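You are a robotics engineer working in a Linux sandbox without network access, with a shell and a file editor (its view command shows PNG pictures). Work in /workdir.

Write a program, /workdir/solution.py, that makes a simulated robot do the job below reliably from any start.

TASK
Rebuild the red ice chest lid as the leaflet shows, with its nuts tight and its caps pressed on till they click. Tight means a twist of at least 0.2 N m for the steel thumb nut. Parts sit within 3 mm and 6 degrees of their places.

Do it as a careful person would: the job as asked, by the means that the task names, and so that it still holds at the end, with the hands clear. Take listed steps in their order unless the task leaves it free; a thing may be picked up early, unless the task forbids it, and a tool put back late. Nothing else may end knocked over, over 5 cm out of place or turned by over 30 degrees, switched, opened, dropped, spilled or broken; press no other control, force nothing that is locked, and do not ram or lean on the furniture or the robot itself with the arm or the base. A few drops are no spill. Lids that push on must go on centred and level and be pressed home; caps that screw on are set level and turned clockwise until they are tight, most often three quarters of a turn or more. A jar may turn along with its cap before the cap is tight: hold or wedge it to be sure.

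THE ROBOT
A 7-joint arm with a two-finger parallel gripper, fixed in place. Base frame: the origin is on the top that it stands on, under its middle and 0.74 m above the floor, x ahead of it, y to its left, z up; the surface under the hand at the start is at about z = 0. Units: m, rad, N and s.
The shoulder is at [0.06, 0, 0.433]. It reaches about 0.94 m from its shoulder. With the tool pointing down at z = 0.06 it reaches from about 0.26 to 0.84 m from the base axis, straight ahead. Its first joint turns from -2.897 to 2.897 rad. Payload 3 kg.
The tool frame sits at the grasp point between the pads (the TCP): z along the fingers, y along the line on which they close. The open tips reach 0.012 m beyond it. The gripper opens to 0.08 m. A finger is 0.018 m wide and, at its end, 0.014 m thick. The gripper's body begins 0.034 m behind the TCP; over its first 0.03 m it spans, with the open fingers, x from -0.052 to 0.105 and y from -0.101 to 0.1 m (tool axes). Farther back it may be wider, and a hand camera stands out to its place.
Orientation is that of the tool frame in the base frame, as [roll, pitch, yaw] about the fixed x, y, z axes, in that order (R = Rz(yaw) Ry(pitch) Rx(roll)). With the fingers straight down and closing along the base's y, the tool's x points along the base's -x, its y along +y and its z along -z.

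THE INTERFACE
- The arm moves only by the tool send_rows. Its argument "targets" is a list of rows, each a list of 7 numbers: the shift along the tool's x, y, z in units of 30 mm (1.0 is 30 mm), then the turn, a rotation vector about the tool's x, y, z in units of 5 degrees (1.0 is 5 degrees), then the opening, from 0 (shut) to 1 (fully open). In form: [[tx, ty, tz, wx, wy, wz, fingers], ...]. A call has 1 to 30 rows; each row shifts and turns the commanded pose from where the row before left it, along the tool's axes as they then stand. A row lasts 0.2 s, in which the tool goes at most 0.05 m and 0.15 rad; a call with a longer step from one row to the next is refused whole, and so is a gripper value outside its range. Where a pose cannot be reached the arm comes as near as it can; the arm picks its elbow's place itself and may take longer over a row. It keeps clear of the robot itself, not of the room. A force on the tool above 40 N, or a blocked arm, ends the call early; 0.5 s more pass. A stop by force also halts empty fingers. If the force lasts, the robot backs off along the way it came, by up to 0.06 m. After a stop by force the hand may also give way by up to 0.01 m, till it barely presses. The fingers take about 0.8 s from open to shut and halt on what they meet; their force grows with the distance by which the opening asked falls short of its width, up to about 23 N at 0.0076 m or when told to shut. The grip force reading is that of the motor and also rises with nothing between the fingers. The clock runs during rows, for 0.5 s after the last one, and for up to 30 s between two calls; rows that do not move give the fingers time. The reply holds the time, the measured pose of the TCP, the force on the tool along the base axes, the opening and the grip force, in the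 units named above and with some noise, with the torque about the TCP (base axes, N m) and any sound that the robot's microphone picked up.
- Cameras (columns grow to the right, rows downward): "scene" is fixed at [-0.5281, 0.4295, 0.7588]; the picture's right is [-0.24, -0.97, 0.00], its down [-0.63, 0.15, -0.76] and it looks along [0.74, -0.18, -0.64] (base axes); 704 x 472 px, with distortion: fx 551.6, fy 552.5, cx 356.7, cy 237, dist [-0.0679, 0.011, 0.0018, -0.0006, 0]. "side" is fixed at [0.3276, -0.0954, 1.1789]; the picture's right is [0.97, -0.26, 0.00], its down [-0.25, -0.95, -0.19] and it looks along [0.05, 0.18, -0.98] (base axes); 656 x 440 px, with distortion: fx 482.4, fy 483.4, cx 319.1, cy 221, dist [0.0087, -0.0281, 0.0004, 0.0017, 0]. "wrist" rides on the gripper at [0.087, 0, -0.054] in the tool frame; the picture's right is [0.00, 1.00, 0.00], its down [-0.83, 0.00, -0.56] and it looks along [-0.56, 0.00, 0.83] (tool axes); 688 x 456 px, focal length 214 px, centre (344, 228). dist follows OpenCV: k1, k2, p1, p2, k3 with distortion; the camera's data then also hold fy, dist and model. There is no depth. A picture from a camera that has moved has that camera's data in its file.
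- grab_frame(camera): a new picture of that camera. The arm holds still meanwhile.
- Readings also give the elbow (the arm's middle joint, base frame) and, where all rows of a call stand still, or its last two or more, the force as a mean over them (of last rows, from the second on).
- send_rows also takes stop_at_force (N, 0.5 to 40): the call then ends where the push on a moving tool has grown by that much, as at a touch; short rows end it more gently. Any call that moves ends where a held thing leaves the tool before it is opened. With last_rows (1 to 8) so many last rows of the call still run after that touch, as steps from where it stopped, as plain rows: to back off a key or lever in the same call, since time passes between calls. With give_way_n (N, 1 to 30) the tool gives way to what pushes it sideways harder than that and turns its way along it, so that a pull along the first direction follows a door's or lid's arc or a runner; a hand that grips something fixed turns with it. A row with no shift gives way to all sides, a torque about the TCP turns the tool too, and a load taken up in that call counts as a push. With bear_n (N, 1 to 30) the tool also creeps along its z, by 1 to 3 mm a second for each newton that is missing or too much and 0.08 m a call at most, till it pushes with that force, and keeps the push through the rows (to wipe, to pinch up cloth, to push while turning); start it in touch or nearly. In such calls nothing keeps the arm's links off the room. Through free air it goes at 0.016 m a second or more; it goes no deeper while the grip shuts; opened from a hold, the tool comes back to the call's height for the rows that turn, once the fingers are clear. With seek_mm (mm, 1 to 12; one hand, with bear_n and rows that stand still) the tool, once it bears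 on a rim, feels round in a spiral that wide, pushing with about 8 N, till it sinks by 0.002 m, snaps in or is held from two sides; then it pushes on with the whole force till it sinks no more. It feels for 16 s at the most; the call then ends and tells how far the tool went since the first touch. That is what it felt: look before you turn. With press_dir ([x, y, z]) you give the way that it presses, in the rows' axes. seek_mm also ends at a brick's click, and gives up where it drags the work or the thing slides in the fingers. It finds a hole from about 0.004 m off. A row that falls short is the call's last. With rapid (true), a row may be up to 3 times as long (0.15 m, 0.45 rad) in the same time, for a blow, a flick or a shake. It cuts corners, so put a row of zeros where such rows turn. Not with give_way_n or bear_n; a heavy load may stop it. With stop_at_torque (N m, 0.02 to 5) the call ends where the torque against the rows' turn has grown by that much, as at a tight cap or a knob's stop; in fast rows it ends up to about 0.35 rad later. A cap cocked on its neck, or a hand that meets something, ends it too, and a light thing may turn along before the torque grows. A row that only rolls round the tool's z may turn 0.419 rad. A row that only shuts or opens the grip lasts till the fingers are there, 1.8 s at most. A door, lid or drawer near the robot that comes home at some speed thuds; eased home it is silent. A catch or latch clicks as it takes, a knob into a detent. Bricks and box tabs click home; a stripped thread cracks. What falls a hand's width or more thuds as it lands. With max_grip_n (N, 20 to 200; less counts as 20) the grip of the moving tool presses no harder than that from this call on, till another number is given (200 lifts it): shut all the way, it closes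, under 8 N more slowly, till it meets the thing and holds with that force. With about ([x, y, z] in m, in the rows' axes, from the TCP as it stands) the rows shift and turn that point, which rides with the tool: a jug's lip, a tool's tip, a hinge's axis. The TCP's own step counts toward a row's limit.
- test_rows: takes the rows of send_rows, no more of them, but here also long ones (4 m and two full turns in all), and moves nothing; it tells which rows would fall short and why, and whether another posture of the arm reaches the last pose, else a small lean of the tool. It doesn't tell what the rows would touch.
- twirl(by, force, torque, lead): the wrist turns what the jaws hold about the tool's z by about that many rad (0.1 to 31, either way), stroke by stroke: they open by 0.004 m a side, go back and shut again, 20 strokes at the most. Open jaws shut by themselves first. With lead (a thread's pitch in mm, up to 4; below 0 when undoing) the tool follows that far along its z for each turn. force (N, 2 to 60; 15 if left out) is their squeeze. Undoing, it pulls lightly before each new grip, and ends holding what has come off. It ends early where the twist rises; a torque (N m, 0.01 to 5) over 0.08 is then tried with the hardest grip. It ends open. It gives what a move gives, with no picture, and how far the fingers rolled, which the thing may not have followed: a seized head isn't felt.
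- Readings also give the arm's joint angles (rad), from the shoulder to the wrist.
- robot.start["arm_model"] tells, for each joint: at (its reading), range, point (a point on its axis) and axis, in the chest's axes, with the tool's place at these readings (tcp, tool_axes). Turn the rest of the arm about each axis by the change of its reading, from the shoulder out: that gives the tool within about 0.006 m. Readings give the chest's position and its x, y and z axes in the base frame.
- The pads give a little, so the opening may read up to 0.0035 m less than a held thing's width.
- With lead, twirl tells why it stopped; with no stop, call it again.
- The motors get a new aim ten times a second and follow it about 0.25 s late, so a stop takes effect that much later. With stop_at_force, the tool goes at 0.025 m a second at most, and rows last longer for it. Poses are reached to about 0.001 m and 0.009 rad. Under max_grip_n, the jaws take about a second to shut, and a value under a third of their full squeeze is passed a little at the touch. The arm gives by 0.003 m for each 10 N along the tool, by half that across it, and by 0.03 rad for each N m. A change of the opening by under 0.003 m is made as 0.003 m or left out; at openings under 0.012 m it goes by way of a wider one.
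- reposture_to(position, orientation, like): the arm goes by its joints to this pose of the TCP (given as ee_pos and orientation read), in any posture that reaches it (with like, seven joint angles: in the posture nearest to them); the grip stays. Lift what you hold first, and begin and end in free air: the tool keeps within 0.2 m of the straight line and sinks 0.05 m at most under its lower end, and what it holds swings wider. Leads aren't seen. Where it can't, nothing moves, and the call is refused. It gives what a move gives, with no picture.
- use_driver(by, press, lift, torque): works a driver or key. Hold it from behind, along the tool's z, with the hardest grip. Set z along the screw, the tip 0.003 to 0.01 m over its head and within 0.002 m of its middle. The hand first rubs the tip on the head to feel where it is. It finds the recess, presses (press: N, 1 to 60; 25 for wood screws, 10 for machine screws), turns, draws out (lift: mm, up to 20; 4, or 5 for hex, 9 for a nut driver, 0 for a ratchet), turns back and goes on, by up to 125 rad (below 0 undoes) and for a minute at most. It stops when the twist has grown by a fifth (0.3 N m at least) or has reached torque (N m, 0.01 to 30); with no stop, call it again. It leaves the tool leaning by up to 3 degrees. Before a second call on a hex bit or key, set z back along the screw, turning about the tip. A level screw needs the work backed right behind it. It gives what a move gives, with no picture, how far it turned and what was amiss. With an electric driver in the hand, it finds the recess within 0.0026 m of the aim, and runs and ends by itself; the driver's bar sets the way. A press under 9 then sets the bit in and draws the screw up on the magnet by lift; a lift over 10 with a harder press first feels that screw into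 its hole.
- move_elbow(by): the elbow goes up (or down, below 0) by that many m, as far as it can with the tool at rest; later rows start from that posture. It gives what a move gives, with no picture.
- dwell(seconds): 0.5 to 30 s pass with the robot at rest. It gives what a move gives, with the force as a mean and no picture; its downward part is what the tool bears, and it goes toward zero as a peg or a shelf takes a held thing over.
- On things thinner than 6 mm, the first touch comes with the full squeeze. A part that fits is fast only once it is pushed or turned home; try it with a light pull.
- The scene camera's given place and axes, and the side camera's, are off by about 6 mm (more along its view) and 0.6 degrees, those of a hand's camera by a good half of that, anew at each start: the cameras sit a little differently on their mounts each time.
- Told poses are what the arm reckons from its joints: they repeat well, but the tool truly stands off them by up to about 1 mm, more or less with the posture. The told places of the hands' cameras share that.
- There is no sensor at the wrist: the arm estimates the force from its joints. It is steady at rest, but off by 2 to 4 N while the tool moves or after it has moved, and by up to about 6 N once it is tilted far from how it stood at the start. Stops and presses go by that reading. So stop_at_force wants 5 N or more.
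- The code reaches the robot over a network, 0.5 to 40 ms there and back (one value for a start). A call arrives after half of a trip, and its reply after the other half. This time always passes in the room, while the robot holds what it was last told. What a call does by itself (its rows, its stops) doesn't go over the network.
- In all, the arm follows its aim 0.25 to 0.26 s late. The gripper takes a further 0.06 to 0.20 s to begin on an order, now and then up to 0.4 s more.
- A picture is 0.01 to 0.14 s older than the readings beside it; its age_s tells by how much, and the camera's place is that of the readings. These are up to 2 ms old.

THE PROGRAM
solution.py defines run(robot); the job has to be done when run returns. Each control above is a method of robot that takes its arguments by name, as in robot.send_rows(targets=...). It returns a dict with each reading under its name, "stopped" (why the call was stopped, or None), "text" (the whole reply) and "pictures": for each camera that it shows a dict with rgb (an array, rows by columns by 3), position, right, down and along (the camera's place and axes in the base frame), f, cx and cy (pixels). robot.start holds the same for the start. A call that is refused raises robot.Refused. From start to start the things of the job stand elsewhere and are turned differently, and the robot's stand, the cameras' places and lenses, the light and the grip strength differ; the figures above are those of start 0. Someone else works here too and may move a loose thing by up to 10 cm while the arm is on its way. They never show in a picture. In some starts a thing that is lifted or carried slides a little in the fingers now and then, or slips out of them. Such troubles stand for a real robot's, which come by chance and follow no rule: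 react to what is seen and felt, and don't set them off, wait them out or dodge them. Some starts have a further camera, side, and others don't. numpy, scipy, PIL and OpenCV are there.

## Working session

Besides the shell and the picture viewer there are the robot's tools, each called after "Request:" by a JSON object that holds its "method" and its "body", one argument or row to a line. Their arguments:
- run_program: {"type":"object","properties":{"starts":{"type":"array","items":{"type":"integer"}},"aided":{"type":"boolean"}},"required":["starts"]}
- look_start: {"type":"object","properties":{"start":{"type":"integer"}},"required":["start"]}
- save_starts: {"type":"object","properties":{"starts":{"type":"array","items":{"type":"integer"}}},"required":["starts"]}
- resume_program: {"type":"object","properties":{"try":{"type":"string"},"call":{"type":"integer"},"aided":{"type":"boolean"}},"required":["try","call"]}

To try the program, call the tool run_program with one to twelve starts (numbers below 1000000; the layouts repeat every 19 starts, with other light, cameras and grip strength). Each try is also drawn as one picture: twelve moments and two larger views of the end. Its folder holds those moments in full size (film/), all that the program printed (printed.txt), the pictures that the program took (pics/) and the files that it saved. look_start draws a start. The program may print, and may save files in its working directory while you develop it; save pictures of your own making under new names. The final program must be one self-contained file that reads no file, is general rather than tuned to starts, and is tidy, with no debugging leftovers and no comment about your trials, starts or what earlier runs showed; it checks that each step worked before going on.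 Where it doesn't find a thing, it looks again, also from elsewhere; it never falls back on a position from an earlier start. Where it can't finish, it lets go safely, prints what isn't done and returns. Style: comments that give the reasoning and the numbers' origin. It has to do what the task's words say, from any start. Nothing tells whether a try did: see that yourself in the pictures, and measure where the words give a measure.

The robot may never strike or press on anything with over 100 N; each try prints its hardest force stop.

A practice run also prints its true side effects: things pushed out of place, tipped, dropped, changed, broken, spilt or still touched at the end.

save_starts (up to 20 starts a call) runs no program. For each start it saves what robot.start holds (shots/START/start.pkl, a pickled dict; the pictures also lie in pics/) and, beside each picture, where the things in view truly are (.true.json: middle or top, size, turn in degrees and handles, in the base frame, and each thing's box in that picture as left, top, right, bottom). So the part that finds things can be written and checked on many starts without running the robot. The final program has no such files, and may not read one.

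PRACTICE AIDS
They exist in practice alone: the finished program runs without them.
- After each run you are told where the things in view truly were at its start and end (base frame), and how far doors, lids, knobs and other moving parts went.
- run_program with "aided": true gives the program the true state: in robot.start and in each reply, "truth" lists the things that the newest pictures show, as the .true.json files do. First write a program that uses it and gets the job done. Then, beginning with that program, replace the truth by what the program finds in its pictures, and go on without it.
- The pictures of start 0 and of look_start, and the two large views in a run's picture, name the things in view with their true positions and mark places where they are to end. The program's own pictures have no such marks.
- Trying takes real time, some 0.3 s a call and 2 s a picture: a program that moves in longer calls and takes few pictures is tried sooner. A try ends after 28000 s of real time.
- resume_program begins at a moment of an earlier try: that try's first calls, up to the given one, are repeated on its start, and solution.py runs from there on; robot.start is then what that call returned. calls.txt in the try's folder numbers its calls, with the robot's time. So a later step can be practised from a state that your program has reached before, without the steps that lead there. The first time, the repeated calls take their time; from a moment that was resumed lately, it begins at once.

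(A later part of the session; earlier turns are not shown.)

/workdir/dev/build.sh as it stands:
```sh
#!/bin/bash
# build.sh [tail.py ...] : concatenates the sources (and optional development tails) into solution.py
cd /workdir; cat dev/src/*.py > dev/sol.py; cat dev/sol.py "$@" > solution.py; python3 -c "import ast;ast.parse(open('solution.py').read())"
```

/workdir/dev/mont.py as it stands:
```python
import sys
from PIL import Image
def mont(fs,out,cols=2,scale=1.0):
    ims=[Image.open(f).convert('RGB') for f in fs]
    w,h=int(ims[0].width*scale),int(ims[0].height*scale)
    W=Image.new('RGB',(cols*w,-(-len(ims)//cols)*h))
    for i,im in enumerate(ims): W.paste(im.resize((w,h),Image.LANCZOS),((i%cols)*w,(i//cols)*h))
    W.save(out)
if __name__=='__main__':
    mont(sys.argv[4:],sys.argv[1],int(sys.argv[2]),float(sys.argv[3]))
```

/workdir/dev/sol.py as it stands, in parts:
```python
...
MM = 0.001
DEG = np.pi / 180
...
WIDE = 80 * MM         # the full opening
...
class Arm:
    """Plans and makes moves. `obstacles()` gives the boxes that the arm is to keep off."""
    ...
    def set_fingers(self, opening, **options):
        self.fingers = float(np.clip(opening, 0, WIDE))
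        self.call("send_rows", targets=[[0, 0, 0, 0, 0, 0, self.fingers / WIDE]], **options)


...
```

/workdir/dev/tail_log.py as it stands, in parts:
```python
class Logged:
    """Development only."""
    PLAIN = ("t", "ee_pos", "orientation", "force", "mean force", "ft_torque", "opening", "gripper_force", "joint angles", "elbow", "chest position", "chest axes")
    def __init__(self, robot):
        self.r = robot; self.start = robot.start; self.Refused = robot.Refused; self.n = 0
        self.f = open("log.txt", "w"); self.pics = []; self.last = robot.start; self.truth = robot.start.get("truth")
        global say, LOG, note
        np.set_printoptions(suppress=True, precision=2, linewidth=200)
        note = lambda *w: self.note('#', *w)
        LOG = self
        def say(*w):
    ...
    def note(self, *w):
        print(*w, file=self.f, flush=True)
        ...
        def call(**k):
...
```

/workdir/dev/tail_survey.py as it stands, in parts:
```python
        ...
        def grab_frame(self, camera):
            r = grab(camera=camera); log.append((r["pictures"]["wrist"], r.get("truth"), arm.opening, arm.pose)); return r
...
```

```bash
cd /workdir; cut -c1-330 runs/014_start17/log.txt
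```

```text
1 grab_frame pic 0
2 t229 send_rows [0.0, 0.0, 0.0, 0.0, 0.0, 0.0, 33.0, 1] -> [0.3387, -0.2248, 0.0603] F [1.45, 0.15, 0.02] T [-0.14, 0.09, -0.13] op 0.0336 0.1 <<joints allow a turn about the tool's z of: [1.396, -6.283]>>
3 t232 send_rows [0.0, 0.0, 0.0, 0.0, 0.0, -283.6, 33.0, 13] -> [0.3391, -0.2253, 0.0602] F [0.3, -0.2, 0.1] T [-0.04, 0.0, -0.09] op 0.0336 0.0 <<joints allow a turn about the tool's z of: [6.283, -1.571]>>
# q [-1.15  0.6   0.2   2.54 -1.46  0.11 -2.12]
# [('steel thumb nut', [0.338, -0.225, 0.049], 31.0, 0), ('lid shell', [0.261, -0.31, 0.022], -90.0, 0)]
4 t233 send_rows [0.0, 0.0, 0.0, 0.0, 0.0, 0.0, 0.0, 1] -> [0.3385, -0.225, 0.06] F [-0.34, -0.7, 0.71] T [-0.19, 0.06, -0.09] op 0.0243 24.1 <<joints allow a turn about the tool's z of: [6.283, -1.571]>>
5 t237 send_rows [0.0, 0.0, 0.0, 0.0, 0.0, 286.5, 0.0, 13] 0.3 -> [0.3384, -0.2249, 0.0599] F [0.3, -0.6, 0.1] T [-0.12, -0.1, -0.21] op 0.0243 24.3 <<joints allow a turn about the tool's z of: [1.396, -6.283]>>
# q [-0.68  0.56  0.02  2.71  0.1  -0.13  1.66]
# [('steel thumb nut', [0.338, -0.225, 0.049], 104.0, 0), ('lid shell', [0.261, -0.309, 0.022], -90.0, 0)]
6 grab_frame pic 1
# [('steel thumb nut', [0.338, -0.225, 0.049], 104.0, 0), ('lid shell', [0.261, -0.309, 0.022], -90.0, 0)]
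7 t238 send_rows [0.0, 0.0, 0.0, 0.0, 0.0, 0.0, 33.0, 1] -> [0.3387, -0.2249, 0.06] F [0.82, 0.36, -0.33] T [-0.08, -0.04, 0.08] op 0.0333 0.1 <<joints allow a turn about the tool's z of: [1.396, -6.283]>>
8 t242 send_rows [0.0, 0.0, 0.0, 0.0, 0.0, -283.8, 33.0, 13] -> [0.3391, -0.2249, 0.0608] F [0.9, 0.9, 0.9] T [-0.12, 0.02, -0.09] op 0.0333 0.0 <<joints allow a turn about the tool's z of: [6.283, -1.571]>>
# q [-1.16  0.6   0.22  2.54 -1.46  0.12 -2.08]
# [('steel thumb nut', [0.338, -0.225, 0.048], 104.0, 0), ('lid shell', [0.261, -0.309, 0.022], -90.0, 0)]
9 t243 send_rows [0.0, 0.0, 0.0, 0.0, 0.0, 0.0, 0.0, 1] -> [0.3387, -0.2252, 0.0607] F [0.1, -0.13, 0.94] T [-0.08, 0.0, -0.05] op 0.0237 24.1 <<joints allow a turn about the tool's z of: [6.283, -1.571]>>
10 t246 send_rows [0.0, 0.0, 0.0, 0.0, 0.0, 286.5, 0.0, 13] 0.3 -> [0.3387, -0.225, 0.06] F [-0.1, -0.4, 0.4] T [0.26, -0.12, -0.08] op 0.0237 24.3 <<joints allow a turn about the tool's z of: [1.396, -6.283]>>
# q [-0.69  0.56  0.03  2.71  0.11 -0.13  1.69]
# [('steel thumb nut', [0.338, -0.225, 0.047], 176.0, 0), ('lid shell', [0.261, -0.309, 0.022], -90.0, 0)]
11 grab_frame pic 2
# [('steel thumb nut', [0.338, -0.225, 0.047], 176.0, 0), ('lid shell', [0.261, -0.309, 0.022], -90.0, 0)]
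12 t247 send_rows [0.0, 0.0, 0.0, 0.0, 0.0, 0.0, 33.0, 1] -> [0.3387, -0.225, 0.06] F [-0.47, -1.21, 0.37] T [0.24, -0.13, -0.06] op 0.0336 0.2 <<joints allow a turn about the tool's z of: [1.396, -6.283]>>
13 t250 send_rows [0.0, 0.0, 0.0, 0.0, 0.0, -286.0, 33.0, 13] -> [0.3389, -0.2244, 0.0603] F [1.1, 1.0, 0.0] T [-0.13, -0.05, 0.09] op 0.0336 0.1 <<joints allow a turn about the tool's z of: [6.283, -1.571]>>
# q [-1.14  0.6   0.2   2.54 -1.45  0.12 -2.07]
# [('steel thumb nut', [0.338, -0.225, 0.047], 177.0, 0), ('lid shell', [0.261, -0.309, 0.022], -90.0, 0)]
14 t251 send_rows [0.0, 0.0, 0.0, 0.0, 0.0, 0.0, 0.0, 1] -> [0.3386, -0.2251, 0.0606] F [0.25, -0.59, 0.33] T [-0.03, 0.18, 0.17] op 0.0243 23.8 <<joints allow a turn about the tool's z of: [6.283, -1.571]>>
15 t254 send_rows [0.0, 0.0, 0.0, 0.0, 0.0, 286.5, 0.0, 13] 0.3 -> [0.3386, -0.2251, 0.0599] F [0.0, 0.1, -0.3] T [0.02, 0.02, -0.01] op 0.0243 24.2 <<joints allow a turn about the tool's z of: [1.396, -6.283]>>
# q [-0.68  0.56  0.02  2.71  0.1  -0.13  1.71]
# [('steel thumb nut', [0.338, -0.225, 0.047], -109.0, 0), ('lid shell', [0.261, -0.309, 0.022], -90.0, 0)]
16 grab_frame pic 3
# [('steel thumb nut', [0.338, -0.225, 0.047], -109.0, 0), ('lid shell', [0.261, -0.309, 0.022], -90.0, 0)]
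17 t255 send_rows [0.0, 0.0, 0.0, 0.0, 0.0, 0.0, 33.0, 1] -> [0.3386, -0.2251, 0.0609] F [0.78, 0.0, -0.9] T [0.03, 0.1, -0.11] op 0.0333 0.1 <<joints allow a turn about the tool's z of: [1.396, -6.283]>>
18 t258 send_rows [0.0, 0.0, 0.0, 0.0, 0.0, -286.8, 33.0, 13] -> [0.3386, -0.2247, 0.0603] F [0.7, 1.4, 0.9] T [-0.19, 0.11, -0.15] op 0.0333 0.1 <<joints allow a turn about the tool's z of: [6.283, -1.571]>>
# q [-1.14  0.6   0.19  2.54 -1.46  0.11 -2.06]
# [('steel thumb nut', [0.338, -0.225, 0.047], -109.0, 0), ('lid shell', [0.261, -0.309, 0.022], -90.0, 0)]
19 t259 send_rows [0.0, 0.0, 0.0, 0.0, 0.0, 0.0, 0.0, 1] -> [0.3385, -0.2251, 0.0606] F [0.58, 1.72, 0.85] T [-0.2, 0.17, -0.08] op 0.0237 24.1 <<joints allow a turn about the tool's z of: [6.283, -1.571]>>
20 t263 send_rows [0.0, 0.0, 0.0, 0.0, 0.0, 286.5, 0.0, 13] 0.3 -> [0.3386, -0.2252, 0.0599] F [-0.6, 1.0, -0.4] T [-0.16, 0.08, -0.12] op 0.0237 23.6 <<joints allow a turn about the tool's z of: [1.396, -6.283]>>
# q [-0.68  0.56  0.03  2.71  0.14 -0.13  1.67]
# [('steel thumb nut', [0.338, -0.225, 0.046], -36.0, 0), ('lid shell', [0.261, -0.309, 0.022], -91.0, 0)]
21 grab_frame pic 4
# [('steel thumb nut', [0.338, -0.225, 0.046], -36.0, 0), ('lid shell', [0.261, -0.309, 0.022], -91.0, 0)]
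22 t264 send_rows [0.0, 0.0, 0.0, 0.0, 0.0, 0.0, 33.0, 1] -> [0.3386, -0.2244, 0.06] F [-0.03, 0.73, -1.15] T [-0.14, -0.05, -0.1] op 0.0336 0.2 <<joints allow a turn about the tool's z of: [1.396, -6.283]>>
23 t267 send_rows [0.0, 0.0, 0.0, 0.0, 0.0, -285.1, 33.0, 13] -> [0.3392, -0.2248, 0.0597] F [1.2, -0.4, 0.5] T [0.05, 0.0, -0.04] op 0.0336 0.0 <<joints allow a turn about the tool's z of: [6.283, -1.571]>>
# q [-1.14  0.6   0.19  2.54 -1.44  0.11 -2.06]
# [('steel thumb nut', [0.338, -0.225, 0.046], -36.0, 0), ('lid shell', [0.261, -0.309, 0.022], -91.0, 0)]
24 t268 send_rows [0.0, 0.0, 0.0, 0.0, 0.0, 0.0, 0.0, 1] -> [0.3387, -0.2254, 0.0606] F [-0.31, -0.82, 1.16] T [-0.05, 0.01, -0.1] op 0.0243 24.0 <<joints allow a turn about the tool's z of: [6.283, -1.571]>>
25 t271 send_rows [0.0, 0.0, 0.0, 0.0, 0.0, 286.5, 0.0, 13] 0.3 -> [0.3386, -0.2246, 0.0602] F [0.5, 1.2, 1.4] T [0.01, 0.06, -0.14] op 0.024 24.0 <<joints allow a turn about the tool's z of: [1.396, -6.283]>>
# q [-0.67  0.56  0.04  2.71  0.18 -0.13  1.68]
# [('steel thumb nut', [0.338, -0.225, 0.045], 38.0, 0), ('lid shell', [0.261, -0.309, 0.022], -90.0, 0)]
26 grab_frame pic 5
# [('steel thumb nut', [0.338, -0.225, 0.045], 38.0, 0), ('lid shell', [0.261, -0.309, 0.022], -90.0, 0)]
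27 t272 send_rows [0.0, 0.0, 0.0, 0.0, 0.0, 0.0, 33.0, 1] -> [0.3386, -0.2247, 0.0602] F [0.2, 1.0, 0.93] T [-0.06, 0.0, -0.07] op 0.033 0.1 <<joints allow a turn about the tool's z of: [1.396, -6.283]>>
28 t276 send_rows [0.0, 0.0, 0.0, 0.0, 0.0, -284.7, 33.0, 13] -> [0.3389, -0.2242, 0.0605] F [1.9, 0.0, -0.2] T [-0.11, 0.03, 0.04] op 0.033 0.1 <<joints allow a turn about the tool's z of: [6.283, -1.571]>>
# q [-1.14  0.6   0.2   2.54 -1.45  0.11 -2.02]
# [('steel thumb nut', [0.338, -0.225, 0.045], 38.0, 0), ('lid shell', [0.261, -0.309, 0.022], -90.0, 0)]
29 t277 send_rows [0.0, 0.0, 0.0, 0.0, 0.0, 0.0, 0.0, 1] -> [0.3385, -0.2249, 0.0607] F [0.42, -1.05, 0.21] T [-0.03, 0.13, -0.14] op 0.0234 23.6 <<joints allow a turn about the tool's z of: [6.283, -1.571]>>
30 t281 send_rows [0.0, 0.0, 0.0, 0.0, 0.0, 286.5, 0.0, 13] 0.3 -> [0.3385, -0.2249, 0.0599] F [0.0, 0.6, -0.3] T [-0.16, 0.03, -0.01] op 0.0234 24.5 <<joints allow a turn about the tool's z of: [1.396, -6.283]>>
# q [-0.67  0.56  0.04  2.71  0.18 -0.13  1.71]
# [('steel thumb nut', [0.338, -0.225, 0.044], 111.0, 0), ('lid shell', [0.261, -0.309, 0.022], -90.0, 0)]
31 grab_frame pic 6
# [('steel thumb nut', [0.338, -0.225, 0.044], 111.0, 0), ('lid shell', [0.261, -0.309, 0.022], -90.0, 0)]
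32 t282 send_rows [0.0, 0.0, 0.0, 0.0, 0.0, 0.0, 33.0, 1] -> [0.3385, -0.2249, 0.0599] F [0.13, 0.2, -0.21] T [-0.07, -0.06, -0.06] op 0.0333 0.0 <<joints allow a turn about the tool's z of: [1.396, -6.283]>>
33 t285 send_rows [0.0, 0.0, 0.0, 0.0, 0.0, -286.4, 33.0, 13] -> [0.3391, -0.2249, 0.0602] F [-0.2, -0.9, 0.4] T [-0.02, -0.11, -0.03] op 0.0333 0.0 <<joints allow a turn about the tool's z of: [6.283, -1.571]>>
# q [-1.15  0.6   0.2   2.54 -1.45  0.11 -2.01]
# [('steel thumb nut', [0.338, -0.225, 0.044], 112.0, 0), ('lid shell', [0.261, -0.309, 0.022], -90.0, 0)]
34 t286 send_rows [0.0, 0.0, 0.0, 0.0, 0.0, 0.0, 0.0, 1] -> [0.3387, -0.2251, 0.0602] F [-0.87, -1.72, 0.58] T [0.09, -0.07, -0.02] op 0.024 23.9 <<joints allow a turn about the tool's z of: [6.283, -1.571]>>
35 t290 send_rows [0.0, 0.0, 0.0, 0.0, 0.0, 286.5, 0.0, 13] 0.3 -> [0.3385, -0.2245, 0.0602] F [0.5, -0.8, -1.0] T [0.11, -0.01, -0.1] op 0.024 24.5 <<joints allow a turn about the tool's z of: [1.396, -6.283]>>
# q [-0.69  0.56  0.06  2.71  0.22 -0.13  1.66]
# [('steel thumb nut', [0.338, -0.225, 0.044], -175.0, 0), ('lid shell', [0.261, -0.309, 0.022], -90.0, 0)]
36 grab_frame pic 7
# [('steel thumb nut', [0.338, -0.225, 0.044], -175.0, 0), ('lid shell', [0.261, -0.309, 0.022], -90.0, 0)]
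37 t292 send_rows [0.0, 0.0, 0.0, 0.0, 0.0, 0.0, 33.0, 1] -> [0.3388, -0.2246, 0.0601] F [0.8, -0.27, -0.64] T [0.06, -0.08, -0.03] op 0.033 0.0 <<joints allow a turn about the tool's z of: [1.396, -6.283]>>
38 t295 send_rows [0.0, 0.0, 0.0, 0.0, 0.0, -284.4, 33.0, 13] -> [0.3386, -0.2255, 0.0599] F [1.7, -1.0, 1.1] T [0.04, 0.09, -0.15] op 0.033 0.0 <<joints allow a turn about the tool's z of: [6.283, -1.571]>>
# q [-1.15  0.6   0.2   2.54 -1.46  0.11 -1.97]
# [('steel thumb nut', [0.338, -0.225, 0.043], -175.0, 0), ('lid shell', [0.261, -0.309, 0.022], -90.0, 0)]
39 t296 send_rows [0.0, 0.0, 0.0, 0.0, 0.0, 0.0, 0.0, 1] -> [0.3383, -0.2246, 0.0609] F [-0.41, -1.44, 2.28] T [0.15, 0.14, 0.0] op 0.0234 24.2 <<joints allow a turn about the tool's z of: [6.283, -1.571]>>
40 t300 send_rows [0.0, 0.0, 0.0, 0.0, 0.0, 286.5, 0.0, 13] 0.3 -> [0.339, -0.2246, 0.0607] F [0.2, 0.5, 0.6] T [-0.04, 0.12, -0.07] op 0.0234 23.7 <<joints allow a turn about the tool's z of: [1.222, -6.283]>>
# q [-0.68  0.55  0.05  2.71  0.23 -0.12  1.7 ]
# [('steel thumb nut', [0.338, -0.225, 0.043], 17.0, 0), ('lid shell', [0.261, -0.309, 0.022], -90.0, 0)]
41 grab_frame pic 8
# [('steel thumb nut', [0.338, -0.225, 0.043], 17.0, 0), ('lid shell', [0.261, -0.309, 0.022], -90.0, 0)]
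42 t301 send_rows [0.0, 0.0, 0.0, 0.0, 0.0, 0.0, 33.0, 1] -> [0.339, -0.2246, 0.0606] F [0.39, -0.07, 0.53] T [-0.08, 0.07, -0.06] op 0.0333 0.1 <<joints allow a turn about the tool's z of: [1.222, -6.283]>>
43 t304 send_rows [0.0, 0.0, 0.0, 0.0, 0.0, -286.2, 33.0, 13] -> [0.339, -0.2251, 0.0602] F [0.9, -0.9, -0.6] T [0.09, 0.2, -0.06] op 0.0333 0.1 <<joints allow a turn about the tool's z of: [6.283, -1.571]>>
# q [-1.13  0.6   0.19  2.54 -1.46  0.11 -1.96]
# [('steel thumb nut', [0.338, -0.225, 0.043], 17.0, 0), ('lid shell', [0.261, -0.309, 0.022], -90.0, 0)]
44 t306 send_rows [0.0, 0.0, 0.0, 0.0, 0.0, 0.0, 0.0, 1] -> [0.3389, -0.2253, 0.0607] F [0.17, -1.59, 0.76] T [0.19, -0.03, -0.17] op 0.0237 24.7 <<joints allow a turn about the tool's z of: [6.283, -1.571]>>
45 t306 send_rows [0.0, 0.0, 0.0, 0.0, 0.0, 286.5, 0.0, 13] 0.3 -> [0.3386, -0.2252, 0.0607] F [1.5, 0.0, 1.3] T [-0.02, 0.22, 0.11] op 0.0234 23.8 <<joints allow a turn about the tool's z of: [5.934, -1.92] | stopped in row 3: the torque grew by the amount asked; the commanded pose is now the measured one>>
# q [-1.08  0.59  0.14  2.54 -1.42  0.08 -1.61]
# [('steel thumb nut', [0.338, -0.225, 0.043], 17.0, 0), ('lid shell', [0.261, -0.309, 0.022], -90.0, 0)]
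46 grab_frame pic 9
# [('steel thumb nut', [0.338, -0.225, 0.043], 17.0, 0), ('lid shell', [0.261, -0.309, 0.022], -90.0, 0)]
47 t308 send_rows [0.0, 0.0, 0.0, 0.0, 0.0, 8.6, 0.0, 3] -> [0.3386, -0.2251, 0.0606] F [0.6, -1.3, 0.9] T [-0.1, -0.01, -0.2] op 0.0237 24.1 <<joints allow a turn about the tool's z of: [5.76, -2.094]>>
# q [-1.06  0.59  0.12  2.54 -1.41  0.07 -1.47]
# [('steel thumb nut', [0.338, -0.225, 0.043], 17.0, 0), ('lid shell', [0.261, -0.309, 0.022], -90.0, 0)]
48 t309 dwell 0.5 -> [0.3386, -0.2251, 0.0606] F [0.56, -0.33, 2.12] T [-0.06, -0.04, -0.22] op 0.0237 24.3 
49 t310 send_rows [0.0, 0.0, 0.0, 0.0, 0.0, 8.6, 0.0, 3] -> [0.3386, -0.2253, 0.0606] F [2.1, -1.9, 0.5] T [0.06, -0.1, -0.16] op 0.0237 24.4 <<joints allow a turn about the tool's z of: [5.585, -2.269]>>
# q [-1.04  0.59  0.1   2.54 -1.4   0.06 -1.33]
# [('steel thumb nut', [0.338, -0.225, 0.043], 17.0, 0), ('lid shell', [0.261, -0.309, 0.022], -90.0, 0)]
50 t311 dwell 0.5 -> [0.3386, -0.2252, 0.0606] F [1.44, -0.35, 1.81] T [0.0, 0.16, -0.19] op 0.0237 24.4 
51 t312 send_rows [0.0, 0.0, 0.0, 0.0, 0.0, 8.6, 0.0, 3] -> [0.3385, -0.2251, 0.0606] F [0.7, 0.5, 3.0] T [0.03, 0.11, 0.01] op 0.0234 23.5 <<joints allow a turn about the tool's z of: [5.411, -2.443]>>
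# q [-1.01  0.59  0.08  2.55 -1.39  0.05 -1.18]
# [('steel thumb nut', [0.338, -0.225, 0.043], 17.0, 0), ('lid shell', [0.261, -0.309, 0.022], -90.0, 0)]
52 t313 dwell 0.5 -> [0.3385, -0.2251, 0.0606] F [1.19, -0.25, 1.99] T [0.04, -0.06, -0.1] op 0.0234 24.1 
```

```bash
cd /workdir && python3 dev/mont.py /tmp/m.png 2 1.0 shots/3/pics/000_scene.png shots/5/pics/000_scene.png shots/6/pics/000_scene.png shots/7/pics/000_scene.png; ls runs/006_start7 runs/007_start1 runs/009_start3; cat runs/006_start7/printed.txt | cut -c1-250 | head -60
```

```text
runs/006_start7:
calls.txt
film
film.png
pics
printed.txt
solution.py

runs/007_start1:
calls.txt
film
film.png
hand.pkl
pics
printed.txt
solution.py

runs/009_start3:
calls.txt
film
film.png
log.txt
pics
printed.txt
solution.py
survey.pkl
go [ 0.32 -0.2   0.32] err [ 0.2  0.1 -0.6] [-0.21  0.11 -0.03] None [-0.874, -0.527, 0.253, 2.896, 0.176, 0.766, -0.784] 1.6 []
go [0.4 0.  0.3] err [-0.3  0.2  1.7] [-0.21  0.   -0.03] None [-0.539, -0.496, 0.62, 2.868, 0.419, 0.735, -0.3] 3.3 []
(0.21, 0.183, 0.05, 180, 0) [ 0.  0. -1.] wfs: row 4 (row 4: the arm would meet the robot's body; short by 0.006 m and 0.0 rad; no clear posture reaches the last pose from here; it does with the tool turned by [-0.192, 0.192, 0.0] rad about the base 
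(0.21, 0.183, 0.05, 0, 0) [ 0. -0. -1.] wfs: row 2, 3, 4 (row 2: the arm would meet the robot's body; short by 0.0 m and 1.257 rad; another posture of the arm reaches the last pose)
(0.21, 0.183, 0.05, 15, 0) [ 0. -0. -1.] wfs: row 2, 3, 4 (row 2: the arm would meet the robot's body; short by 0.0 m and 1.012 rad; another posture of the arm reaches the last pose)
(0.21, 0.183, 0.05, -15, 0) [-0. -0. -1.] wfs: row 2, 3, 4 (row 2: the arm would meet the robot's body; short by 0.0 m and 1.553 rad; another posture of the arm reaches the last pose)
(0.21, 0.183, 0.05, 30, 0) [ 0. -0. -1.] wfs: row 2, 3, 4 (row 2: the arm would meet the robot's body; short by 0.0 m and 0.733 rad; another posture of the arm reaches the last pose)
(0.21, 0.183, 0.05, -30, 0) [-0. -0. -1.] wfs: row 2, 3, 4 (row 2: the arm would meet the robot's body; short by 0.0 m and 1.815 rad; no clear posture reaches the last pose from here; it does with the tool turned by [-0.227, 0.122, 0.0] rad about the
(0.21, 0.183, 0.05, 45, 0) [ 0. -0. -1.] wfs: row 2, 3, 4 (row 2: the arm would meet the robot's body; short by 0.0 m and 0.489 rad; another posture of the arm reaches the last pose)
(0.21, 0.183, 0.05, 90, 0) [ 0. -0. -1.] wfs: row 4 (row 4: the arm would meet the robot's body; short by 0.034 m and 0.0 rad; no clear posture reaches the last pose from here; it does with the tool turned by [0.0, 0.524, 0.0] rad about the base axes
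(0.25, 0.183, 0.05, 90, 0) [ 0. -0. -1.] every row is in reach
(0.26, 0.183, 0.05, 90, 0) [ 0. -0. -1.] every row is in reach
(0.27, 0.183, 0.05, 90, 0) [ 0. -0. -1.] every row is in reach
(0.28, 0.183, 0.05, 90, 0) [ 0. -0. -1.] every row is in reach
(0.26, 0, 0.05, 90, 0) [ 0. -0. -1.] wfs: row 3, 4 (row 3: joint 4 at its end (1 is at the shoulder); short by 0.08 m and 0.0 rad; another posture of the arm reaches the last pose)
(0.27, 0, 0.05, 90, 0) [ 0. -0. -1.] wfs: row 3 (row 3: joint 4 at its end (1 is at the shoulder); short by 0.065 m and 0.0 rad; another posture of the arm reaches the last pose)
(0.28, 0, 0.05, 90, 0) [ 0. -0. -1.] wfs: row 3 (row 3: joint 4 at its end (1 is at the shoulder); short by 0.039 m and 0.0 rad; another posture of the arm reaches the last pose)
(0.3, 0, 0.05, 90, 0) [ 0. -0. -1.] every row is in reach
(0.26, 0.09, 0.05, 90, 0) [ 0. -0. -1.] wfs: row 3 (row 3: joint 4 at its end (1 is at the shoulder); short by 0.046 m and 0.0 rad; another posture of the arm reaches the last pose)
(0.26, 0, 0.05, 180, 0) [ 0.  0. -1.] wfs: row 3, 4 (row 3: joint 4 at its end (1 is at the shoulder); short by 0.08 m and 0.0 rad; another posture of the arm reaches the last pose)
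(0.26, 0, 0.05, 10, 0) [ 0. -0. -1.] wfs: row 3, 4 (row 3: joint 4, 7 at its end (1 is at the shoulder); short by 0.083 m and 0.0 rad; another posture of the arm reaches the last pose)
(0.24, 0, 0.05, 10, 0) [ 0. -0. -1.] wfs: row 3, 4 (row 3: joint 2, 4, 7 at its end (1 is at the shoulder); short by 0.118 m and 0.0 rad; another posture of the arm reaches the last pose)
(0.22, 0, 0.05, 10, 0) [ 0. -0. -1.] wfs: row 3, 4 (row 3: joint 2, 4, 7 at its end (1 is at the shoulder); short by 0.14 m and 0.0 rad; another posture of the arm reaches the last pose)
(0.2, 0, 0.05, 10, 0) [ 0. -0. -1.] wfs: row 1, 2, 3, 4 (row 1: joint 2, 4 at its end (1 is at the shoulder); short by 0.018 m and 0.209 rad; no clear posture reaches the last pose from here; it does with the tool turned by [-0.209, 0.157, 0.0] rad a
(0.184, 0, 0.05, 10, 0) [ 0. -0. -1.] wfs: row 1, 2, 3, 4 (row 1: joint 2, 4 at its end (1 is at the shoulder); short by 0.034 m and 0.384 rad; no clear posture reaches the last pose from here; it does with the tool turned by [-0.087, 0.524, 0.0] rad
(0.184, 0, 0.04, 10, -20) [-0.34 -0.06 -0.94] wfs: row 1, 2, 3, 4 (row 1: joint 2, 4 at its end (1 is at the shoulder); short by 0.034 m and 0.384 rad; another posture of the arm reaches the last pose)
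(0.184, 0, 0.04, 10, 20) [ 0.34  0.06 -0.94] wfs: row 1, 2, 3, 4 (row 1: joint 2, 4 at its end (1 is at the shoulder); short by 0.034 m and 0.384 rad; no clear posture reaches the last pose from here)
(0.184, 0, 0.04, 180, -45) [ 0.71 -0.   -0.71] wfs: row 1, 2, 3, 4 (row 1: joint 4 at its end (1 is at the shoulder); short by 0.037 m and 0.0 rad; no clear posture reaches the last pose from here)
(0.184, 0, 0.04, 180, 45) [-0.71  0.   -0.71] wfs: row 1, 2, 4 (row 1: joint 4 at its end (1 is at the shoulder); short by 0.037 m and 0.0 rad; no clear posture reaches the last pose from here; it does with the tool turned by [-0.14, 0.192, 0.14] rad
(0.171, -0.055, 0.015, 180, 45) [-0.71  0.   -0.71] wfs: row 1, 2 (row 1: joint 2, 4 at its end (1 is at the shoulder); short by 0.046 m and 0.0 rad; no clear posture reaches the last pose from here; it does with the tool turned by [-0.14, 0.192, 0.1
(0.171, -0.055, 0.015, 180, -45) [ 0.71 -0.   -0.71] wfs: row 1, 2, 3, 4 (row 1: joint 2, 4 at its end (1 is at the shoulder); short by 0.046 m and 0.0 rad; no clear posture reaches the last pose from here)
(0.171, -0.055, 0.015, 180, 60) [-0.87  0.   -0.5 ] wfs: row 1 (row 1: joint 2, 4 at its end (1 is at the shoulder); short by 0.046 m and 0.0 rad; another posture of the arm reaches the last pose)
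(0.171, -0.055, 0.015, 180, -60) [ 0.87 -0.   -0.5 ] wfs: row 1, 2, 3, 4 (row 1: joint 2, 4 at its end (1 is at the shoulder); short by 0.046 m and 0.0 rad; no clear posture reaches the last pose from here)
(0.08, 0.228, 0.05, 90, 0) [ 0. -0. -1.] wfs: row 2, 3, 4 (row 2: the arm would meet the robot's body; short by 0.0 m and 0.07 rad; no clear posture reaches the last pose from here; it does with the tool turned by [-0.524, 0.0, 0.0] rad about the bas
(0.08, 0.228, 0.05, 90, 20) [ 0.    0.34 -0.94] wfs: row 3, 4 (row 3: joint 5 at its end (1 is at the shoulder); short by 0.036 m and 0.0 rad; no clear posture reaches the last pose from here)
(0.08, 0.228, 0.05, 90, -20) [ 0.   -0.34 -0.94] wfs: row 2, 3, 4 (row 2: the arm would meet the robot's body; short by 0.0 m and 0.297 rad; no clear posture reaches the last pose from here; it does with the tool turned by [-0.192, -0.175, 0.07] rad 
(0.08, 0.228, 0.05, 270, 30) [-0.   -0.5  -0.87] every row is in reach
(0.08, 0.228, 0.05, 270, -30) [ 0.    0.5  -0.87] wfs: row 2, 3, 4 (row 2: joint 4 at its end (1 is at the shoulder); short by 0.0 m and 0.052 rad; no clear posture reaches the last pose from here)
(0.08, 0.25, 0.05, 90, 0) [ 0. -0. -1.] wfs: row 2, 3, 4 (row 2: the arm would meet the robot's body; short by 0.0 m and 0.087 rad; no clear posture reaches the last pose from here; it does with the tool turned by [-0.367, -0.367, 0.0] rad about the 
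(0.08, 0.26, 0.05, 90, 0) [ 0. -0. -1.] wfs: row 2, 3, 4 (row 2: the arm would meet the robot's body; short by 0.0 m and 0.122 rad; no clear posture reaches the last pose from here; it does with the tool turned by [-0.192, -0.192, 0.0] rad about the 
(0.08, 0.27, 0.05, 90, 0) [ 0. -0. -1.] wfs: row 2, 3, 4 (row 2: the arm would meet the robot's body; short by 0.0 m and 0.157 rad; another posture of the arm reaches the last pose)
(0.08, 0.28, 0.05, 90, 0) [ 0. -0. -1.] wfs: row 2, 3, 4 (row 2: the arm would meet the robot's body; short by 0.0 m and 0.209 rad; another posture of the arm reaches the last pose)
(0.89, 0, 0.013, 180, 0) [ 0.  0. -1.] wfs: row 1, 2, 3, 4 (row 1: the arm is stretched; short by 0.023 m and 0.0 rad; no clear posture reaches the last pose from here)
(0.89, 0, 0.013, 180, 20) [-0.34  0.   -0.94] wfs: row 1, 2, 3, 4 (row 1: the arm is stretched; short by 0.023 m and 0.0 rad; no clear posture reaches the last pose from here)
(0.89, 0, 0.013, 180, -20) [ 0.34  0.   -0.94] wfs: row 1, 4 (row 1: the arm is stretched; short by 0.023 m and 0.0 rad; no clear posture reaches the last pose from here)
(0.85, 0, 0.013, 180, 0) [ 0.  0. -1.] wfs: row 4 (row 4: the arm is stretched; short by 0.05 m and 0.0 rad; no clear posture reaches the last pose from here)
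(0.82, 0, 0.013, 180, 0) [ 0.  0. -1.] every row is in reach
```

View /tmp/m.png

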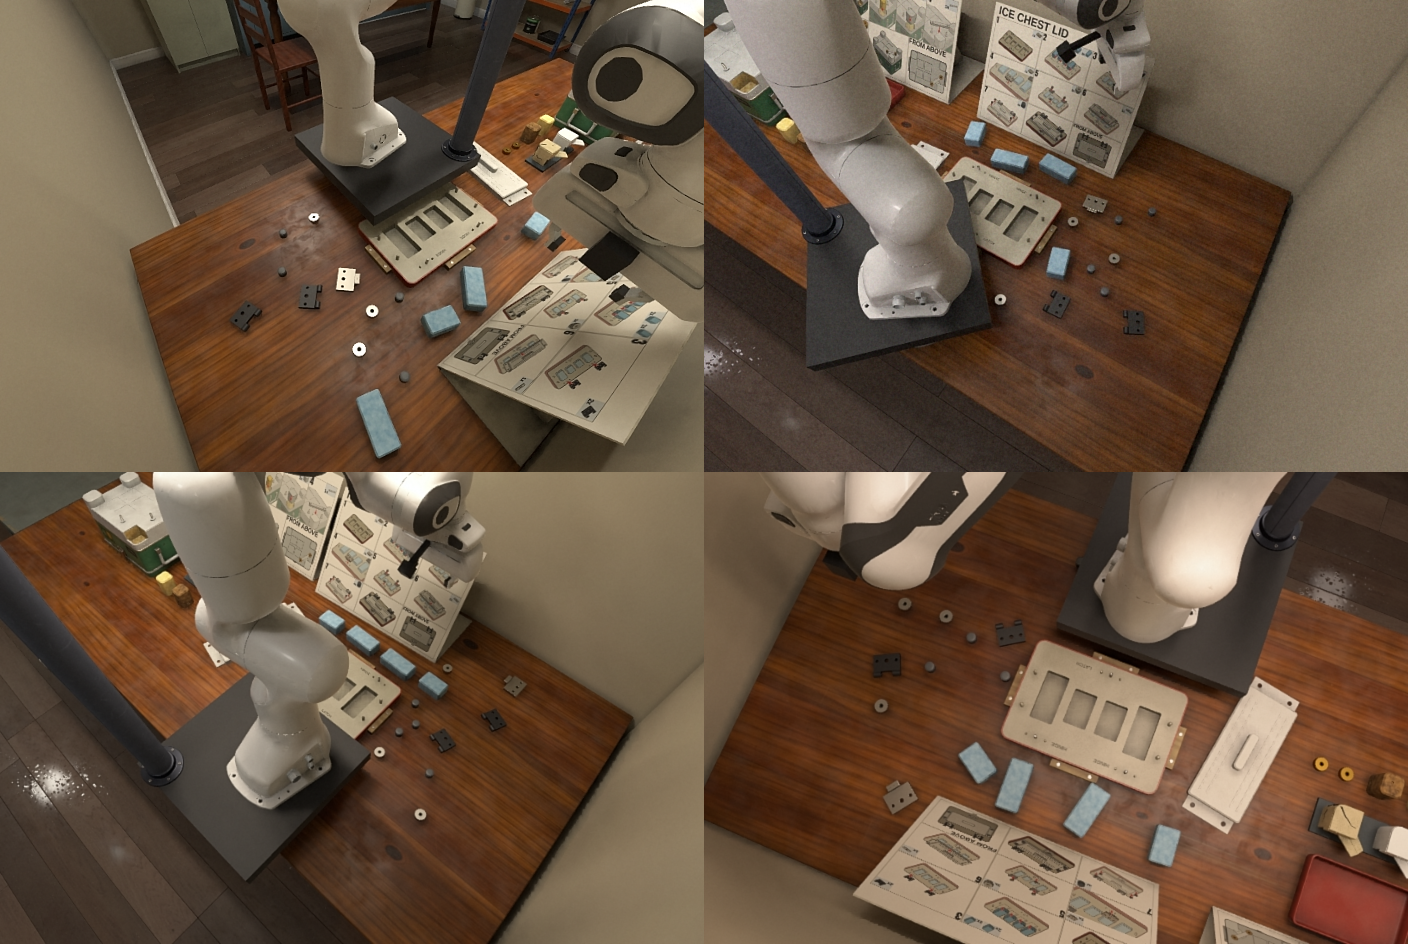

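```bash
cd /workdir && sed -i 's/"chest position", "chest axes")/"chest position", "chest axes", "joints allow a turn about the tool'"'"'s z of")/' dev/tail_log.py && cat > dev/x_nut.py <<'EOF'
def run(robot):
    robot = Logged(robot)
    arm = Arm(robot, lambda: [])
    arm.fingers = 0
    def truth(r):
        note([(t["centre"], t["yaw"], t["tilt"]) for t in r["truth"] if ("nut" in t["name"] and t["centre"][2] > 0.03) or "shell" in t["name"]])
    def roll(angle, sink, op, rate=0.4, **k):
        n = int(np.ceil(abs(angle) / rate))
        arm.call("send_rows", targets=[[0, 0, sink / n / 0.03, 0, 0, angle / n / (5 * DEG), op / WIDE]] * n, **k)
        if op == 0: truth(arm.reading)
    robot.grab_frame(camera="wrist")
    for k in range(7):
        arm.set_fingers(0.033)
        roll(-5.0, 0, 0.033)
        arm.set_fingers(0)
        roll(5.0, 0.8 * MM, 0, stop_at_torque=0.2)
    arm.set_fingers(0.033)
    roll(-5.0, 0, 0.033)
    arm.set_fingers(0)
    for k in range(16):
        roll(0.3, 0, 0, rate=0.1, stop_at_torque=0.25)
    for torque in (0.2, 0.3, 0.4, 0.6):
        arm.call("twirl", by=1.0, force=25, torque=torque, lead=1.0); truth(arm.reading)
EOF
bash dev/build.sh dev/tail_log.py dev/x_nut.py
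```

```text
(no output)
```

Request:
{"method": "resume_program", "body": {
  "try": "runs/012_start17",
  "call": 173,
  "aided": true
}}

```text
start 17: the program ran to its end; ended at 362 s after 52 calls; force stops 0; side effects: none; picture: runs/015_start17/film.png
truly, at the start (base frame, m): long foam block middle [0.439, -0.49, 0.015], turned -31.0 degrees; short foam block middle [0.423, -0.178, 0.015], turned -1.0 degrees; short foam block middle [0.112, -0.568, 0.015], turned -55.0 degrees; long foam block middle [0.44, -0.371, 0.015], turned -9.0 degrees; lid liner middle [0.293, -0.025, 0.016], turned 0.0 degrees; hinge leaf middle [0.065, -0.368, 0.006], turned -161.0 degrees; hinge leaf middle [0.195, -0.723, 0.006], turned 123.0 degrees; latch catch middle [0.306, -0.535, 0.008], turned 108.0 degrees; steel thumb nut middle [0.54, -0.545, 0.009], turned -131.0 degrees; steel thumb nut middle [0.526, -0.664, 0.009], turned 66.0 degrees; steel thumb nut middle [-0.011, -0.402, 0.009], turned -29.0 degrees; press cap middle [0.396, -0.686, 0.009], turned -70.0 degrees; press cap middle [0.086, -0.302, 0.009], turned -107.0 degrees; press cap middle [0.465, -0.63, 0.009], turned -105.0 degrees; press cap middle [0.418, -0.639, 0.009], turned 142.0 degrees; lid shell middle [0.26, -0.31, 0.022], turned -90.0 degrees
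truly, at the end (base frame, m): long foam block middle [0.261, -0.222, 0.023], turned -91.0 degrees; short foam block middle [0.26, -0.339, 0.023], turned -91.0 degrees; short foam block middle [0.26, -0.281, 0.023], turned -91.0 degrees; long foam block middle [0.258, -0.398, 0.023], turned 89.0 degrees; lid liner middle [0.293, -0.025, 0.016], turned 0.0 degrees; hinge leaf middle [0.348, -0.226, 0.032], turned -91.0 degrees; hinge leaf middle [0.345, -0.396, 0.032], turned -91.0 degrees; latch catch middle [0.173, -0.309, 0.034], turned -91.0 degrees; steel thumb nut middle [0.54, -0.545, 0.009], turned -131.0 degrees; steel thumb nut middle [0.526, -0.664, 0.009], turned 66.0 degrees; steel thumb nut middle [0.339, -0.226, 0.043], turned 14.0 degrees; press cap middle [0.396, -0.686, 0.009], turned -70.0 degrees; press cap middle [0.086, -0.302, 0.009], turned -107.0 degrees; press cap middle [0.465, -0.63, 0.009], turned -105.0 degrees; press cap middle [0.418, -0.639, 0.009], turned 142.0 degrees; lid shell middle [0.26, -0.31, 0.022], turned -91.0 degrees
```

```bash
cd /workdir; grep -v -E "33.0, 1\]|0.0, 0.0, 1\]" runs/015_start17/log.txt | cut -c1-330
```

```text
1 grab_frame pic 0
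3 t232 send_rows [0.0, 0.0, 0.0, 0.0, 0.0, -286.5, 33.0, 13] -> [0.3387, -0.2246, 0.0598] F [0.3, -0.3, 0.1] T [0.0, 0.0, -0.1] op 0.0336 0.2 
5 t238 send_rows [0.0, 0.0, 0.8, 0.0, 0.0, 286.5, 0.0, 13] 0.2 -> [0.3385, -0.2246, 0.0601] F [-0.8, 0.2, 2.8] T [-0.05, -0.07, 0.0] op 0.0243 24.1 
# [([0.338, -0.225, 0.048], 104.0, 0), ([0.261, -0.309, 0.022], -90.0, 0)]
7 t242 send_rows [0.0, 0.0, 0.0, 0.0, 0.0, -286.5, 33.0, 13] -> [0.3389, -0.2243, 0.0586] F [0.7, 0.0, 0.1] T [0.1, -0.11, -0.02] op 0.0333 0.0 
9 t246 send_rows [0.0, 0.0, 0.8, 0.0, 0.0, 286.5, 0.0, 13] 0.2 -> [0.3389, -0.2251, 0.0578] F [0.4, 1.0, 0.9] T [-0.11, -0.08, -0.12] op 0.0237 23.8 
# [([0.338, -0.225, 0.047], 179.0, 0), ([0.261, -0.31, 0.022], -90.0, 0)]
11 t251 send_rows [0.0, 0.0, 0.0, 0.0, 0.0, -286.5, 33.0, 13] -> [0.3388, -0.2249, 0.058] F [1.1, -0.4, 0.0] T [0.04, 0.02, -0.13] op 0.0336 0.1 
13 t256 send_rows [0.0, 0.0, 0.8, 0.0, 0.0, 286.5, 0.0, 13] 0.2 -> [0.3386, -0.225, 0.0572] F [-0.5, 0.0, 2.3] T [0.17, 0.01, -0.13] op 0.0243 23.7 
# [([0.338, -0.225, 0.047], -108.0, 0), ([0.261, -0.309, 0.022], -90.0, 0)]
15 t260 send_rows [0.0, 0.0, 0.0, 0.0, 0.0, -286.5, 33.0, 13] -> [0.339, -0.2248, 0.0565] F [0.1, 0.7, 0.4] T [0.08, -0.03, -0.05] op 0.0333 0.1 
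17 t264 send_rows [0.0, 0.0, 0.8, 0.0, 0.0, 286.5, 0.0, 13] 0.2 -> [0.3385, -0.2248, 0.0555] F [0.5, 0.2, 0.2] T [-0.03, 0.13, -0.01] op 0.0237 23.7 
# [([0.338, -0.225, 0.046], -31.0, 0), ([0.261, -0.309, 0.022], -90.0, 0)]
19 t268 send_rows [0.0, 0.0, 0.0, 0.0, 0.0, -286.5, 33.0, 13] -> [0.3387, -0.2252, 0.0546] F [0.8, -0.2, -0.4] T [-0.02, -0.1, -0.11] op 0.0336 0.0 
21 t272 send_rows [0.0, 0.0, 0.8, 0.0, 0.0, 286.5, 0.0, 13] 0.2 -> [0.3387, -0.2248, 0.055] F [-0.5, -0.3, 4.6] T [-0.04, 0.09, -0.15] op 0.0243 23.9 
# [([0.338, -0.225, 0.045], 41.0, 0), ([0.261, -0.309, 0.022], -90.0, 0)]
23 t277 send_rows [0.0, 0.0, 0.0, 0.0, 0.0, -286.5, 33.0, 13] -> [0.3392, -0.2247, 0.0539] F [1.2, -0.3, -0.2] T [0.12, -0.1, -0.16] op 0.0333 0.1 
25 t282 send_rows [0.0, 0.0, 0.8, 0.0, 0.0, 286.5, 0.0, 13] 0.2 -> [0.3389, -0.2247, 0.053] F [-0.3, 0.7, 2.7] T [-0.05, -0.19, -0.1] op 0.0237 24.5 
# [([0.338, -0.225, 0.044], 119.0, 0), ([0.261, -0.309, 0.022], -90.0, 0)]
27 t286 send_rows [0.0, 0.0, 0.0, 0.0, 0.0, -286.5, 33.0, 13] -> [0.3392, -0.2245, 0.0525] F [0.9, 0.1, 0.2] T [-0.08, 0.03, -0.03] op 0.0327 0.1 
29 t290 send_rows [0.0, 0.0, 0.8, 0.0, 0.0, 286.5, 0.0, 13] 0.2 -> [0.3388, -0.2249, 0.0516] F [0.5, -0.1, -0.2] T [0.09, 0.05, 0.02] op 0.0243 23.9 
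# [([0.338, -0.225, 0.043], -167.0, 0), ([0.261, -0.309, 0.022], -91.0, 0)]
31 t294 send_rows [0.0, 0.0, 0.0, 0.0, 0.0, -286.5, 33.0, 13] -> [0.3391, -0.2246, 0.0514] F [1.5, -0.1, 0.2] T [0.09, 0.03, -0.12] op 0.0333 0.1 
33 t297 send_rows [0.0, 0.0, 0.0, 0.0, 0.0, 17.2, 0.0, 3] 0.25 -> [0.3387, -0.2253, 0.0511] F [0.4, -0.5, -0.2] T [-0.08, -0.01, -0.11] op 0.0237 24.3 
# [([0.338, -0.225, 0.043], 177.0, 0), ([0.261, -0.309, 0.022], -90.0, 0)]
34 t298 send_rows [0.0, 0.0, 0.0, 0.0, 0.0, 17.2, 0.0, 3] 0.25 -> [0.3386, -0.2254, 0.0511] F [1.4, 0.6, 1.0] T [-0.01, -0.09, 0.15] op 0.0237 24.0 <<stopped in row 3: the torque grew by the amount asked; the commanded pose is now the measured one>>
# [([0.338, -0.225, 0.043], 160.0, 0), ([0.261, -0.309, 0.022], -90.0, 0)]
35 t299 send_rows [0.0, 0.0, 0.0, 0.0, 0.0, 17.2, 0.0, 3] 0.25 -> [0.3385, -0.2253, 0.0511] F [1.0, -0.2, -0.1] T [0.05, 0.01, -0.23] op 0.0237 24.0 
# [([0.338, -0.225, 0.043], 143.0, 0), ([0.261, -0.309, 0.022], -90.0, 0)]
36 t301 send_rows [0.0, 0.0, 0.0, 0.0, 0.0, 17.2, 0.0, 3] 0.25 -> [0.3383, -0.2252, 0.0511] F [-0.8, 1.8, 5.0] T [-0.11, 0.14, -0.03] op 0.0237 24.2 <<stopped in row 3: the torque grew by the amount asked; the commanded pose is now the measured one>>
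# [([0.338, -0.225, 0.043], 130.0, 0), ([0.261, -0.309, 0.022], -90.0, 0)]
37 t302 send_rows [0.0, 0.0, 0.0, 0.0, 0.0, 17.2, 0.0, 3] 0.25 -> [0.3381, -0.2252, 0.0511] F [1.7, -1.6, -0.2] T [0.13, -0.16, 0.09] op 0.0237 24.0 
# [([0.338, -0.225, 0.043], 113.0, 0), ([0.261, -0.309, 0.022], -90.0, 0)]
38 t303 send_rows [0.0, 0.0, 0.0, 0.0, 0.0, 17.2, 0.0, 3] 0.25 -> [0.3381, -0.2252, 0.051] F [-4.9, 2.7, 11.2] T [-0.11, 0.1, -0.12] op 0.024 23.7 
# [([0.338, -0.225, 0.043], 96.0, 0), ([0.261, -0.309, 0.022], -90.0, 0)]
39 t304 send_rows [0.0, 0.0, 0.0, 0.0, 0.0, 17.2, 0.0, 3] 0.25 -> [0.338, -0.2252, 0.0507] F [-1.1, 1.0, 3.5] T [-0.05, 0.2, -0.04] op 0.024 24.2 
# [([0.338, -0.225, 0.043], 79.0, 0), ([0.261, -0.309, 0.022], -90.0, 0)]
40 t306 send_rows [0.0, 0.0, 0.0, 0.0, 0.0, 17.2, 0.0, 3] 0.25 -> [0.3382, -0.2253, 0.0507] F [-0.6, -0.3, 0.3] T [-0.08, 0.04, -0.14] op 0.0237 24.0 
# [([0.338, -0.225, 0.043], 62.0, 0), ([0.261, -0.309, 0.022], -91.0, 0)]
41 t307 send_rows [0.0, 0.0, 0.0, 0.0, 0.0, 17.2, 0.0, 3] 0.25 -> [0.3382, -0.2256, 0.0506] F [0.5, -1.1, 0.8] T [-0.03, -0.03, -0.04] op 0.024 23.9 
# [([0.338, -0.226, 0.043], 46.0, 0), ([0.26, -0.31, 0.022], -91.0, 0)]
42 t308 send_rows [0.0, 0.0, 0.0, 0.0, 0.0, 17.2, 0.0, 3] 0.25 -> [0.3382, -0.2254, 0.0506] F [0.2, -1.7, 0.6] T [0.08, 0.0, -0.04] op 0.0237 23.8 
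# [([0.338, -0.225, 0.043], 29.0, 0), ([0.26, -0.309, 0.022], -91.0, 0)]
43 t310 send_rows [0.0, 0.0, 0.0, 0.0, 0.0, 17.2, 0.0, 3] 0.25 -> [0.3377, -0.2257, 0.0507] F [2.6, -2.4, 0.3] T [0.03, 0.05, 0.07] op 0.024 23.7 
# [([0.339, -0.226, 0.043], 16.0, 0), ([0.26, -0.31, 0.022], -91.0, 0)]
44 t311 send_rows [0.0, 0.0, 0.0, 0.0, 0.0, 17.2, 0.0, 3] 0.25 -> [0.3381, -0.2257, 0.0507] F [-0.3, -0.1, 2.2] T [0.05, -0.06, -0.02] op 0.0243 23.9 
# [([0.339, -0.226, 0.043], 16.0, 0), ([0.26, -0.31, 0.022], -91.0, 0)]
45 t312 send_rows [0.0, 0.0, 0.0, 0.0, 0.0, 17.2, 0.0, 3] 0.25 -> [0.3382, -0.2257, 0.0506] F [-0.9, -0.3, 1.1] T [-0.04, 0.0, -0.05] op 0.024 24.6 <<stopped in row 3: the torque grew by the amount asked; the commanded pose is now the measured one>>
# [([0.339, -0.226, 0.043], 16.0, 0), ([0.26, -0.31, 0.022], -91.0, 0)]
46 t314 send_rows [0.0, 0.0, 0.0, 0.0, 0.0, 17.2, 0.0, 3] 0.25 -> [0.3386, -0.2254, 0.0506] F [2.2, 1.2, 0.2] T [-0.08, 0.0, -0.02] op 0.0243 23.9 
# [([0.339, -0.226, 0.043], 16.0, 0), ([0.26, -0.31, 0.022], -91.0, 0)]
47 t315 send_rows [0.0, 0.0, 0.0, 0.0, 0.0, 17.2, 0.0, 3] 0.25 -> [0.339, -0.2255, 0.0506] F [4.7, 0.4, 0.6] T [0.12, 0.17, 0.08] op 0.0243 24.3 
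# [([0.339, -0.226, 0.043], 15.0, 0), ([0.26, -0.31, 0.022], -91.0, 0)]
48 t316 send_rows [0.0, 0.0, 0.0, 0.0, 0.0, 17.2, 0.0, 3] 0.25 -> [0.3385, -0.2262, 0.0506] F [2.0, -1.1, 1.6] T [0.03, 0.06, -0.1] op 0.0243 24.3 
# [([0.339, -0.226, 0.043], 15.0, 0), ([0.26, -0.31, 0.022], -91.0, 0)]
49 t328 twirl 1.0 25 0.2 1.0 -> [0.3384, -0.2262, 0.0505] F [-0.87, -0.78, -0.12] T [0.1, -0.06, -0.2] op 0.0378 0.1 <<fingers rolled: 0.035 | strokes: 2 | stopped: the twist at the wrist rose to the torque asked for>>
# [([0.339, -0.226, 0.043], 15.0, 0), ([0.26, -0.31, 0.022], -91.0, 0)]
50 t336 twirl 1.0 25 0.3 1.0 -> [0.3386, -0.2262, 0.0506] F [-0.17, 0.58, -0.56] T [-0.08, -0.04, -0.06] op 0.0378 0.1 <<fingers rolled: 0.995 | strokes: 1>>
# [([0.339, -0.226, 0.043], 15.0, 0), ([0.26, -0.31, 0.022], -91.0, 0)]
51 t349 twirl 1.0 25 0.4 1.0 -> [0.3387, -0.2266, 0.0509] F [-0.64, 0.1, 0.32] T [-0.01, -0.12, 0.0] op 0.0372 0.1 <<fingers rolled: 0.995 | strokes: 1>>
# [([0.339, -0.227, 0.043], 15.0, 0), ([0.26, -0.31, 0.022], -91.0, 0)]
52 t362 twirl 1.0 25 0.6 1.0 -> [0.3381, -0.2267, 0.0506] F [1.25, -0.35, 0.32] T [0.11, 0.12, -0.06] op 0.0384 0.1 <<fingers rolled: 0.995 | strokes: 1>>
# [([0.339, -0.226, 0.043], 14.0, 0), ([0.26, -0.31, 0.022], -91.0, 0)]
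```

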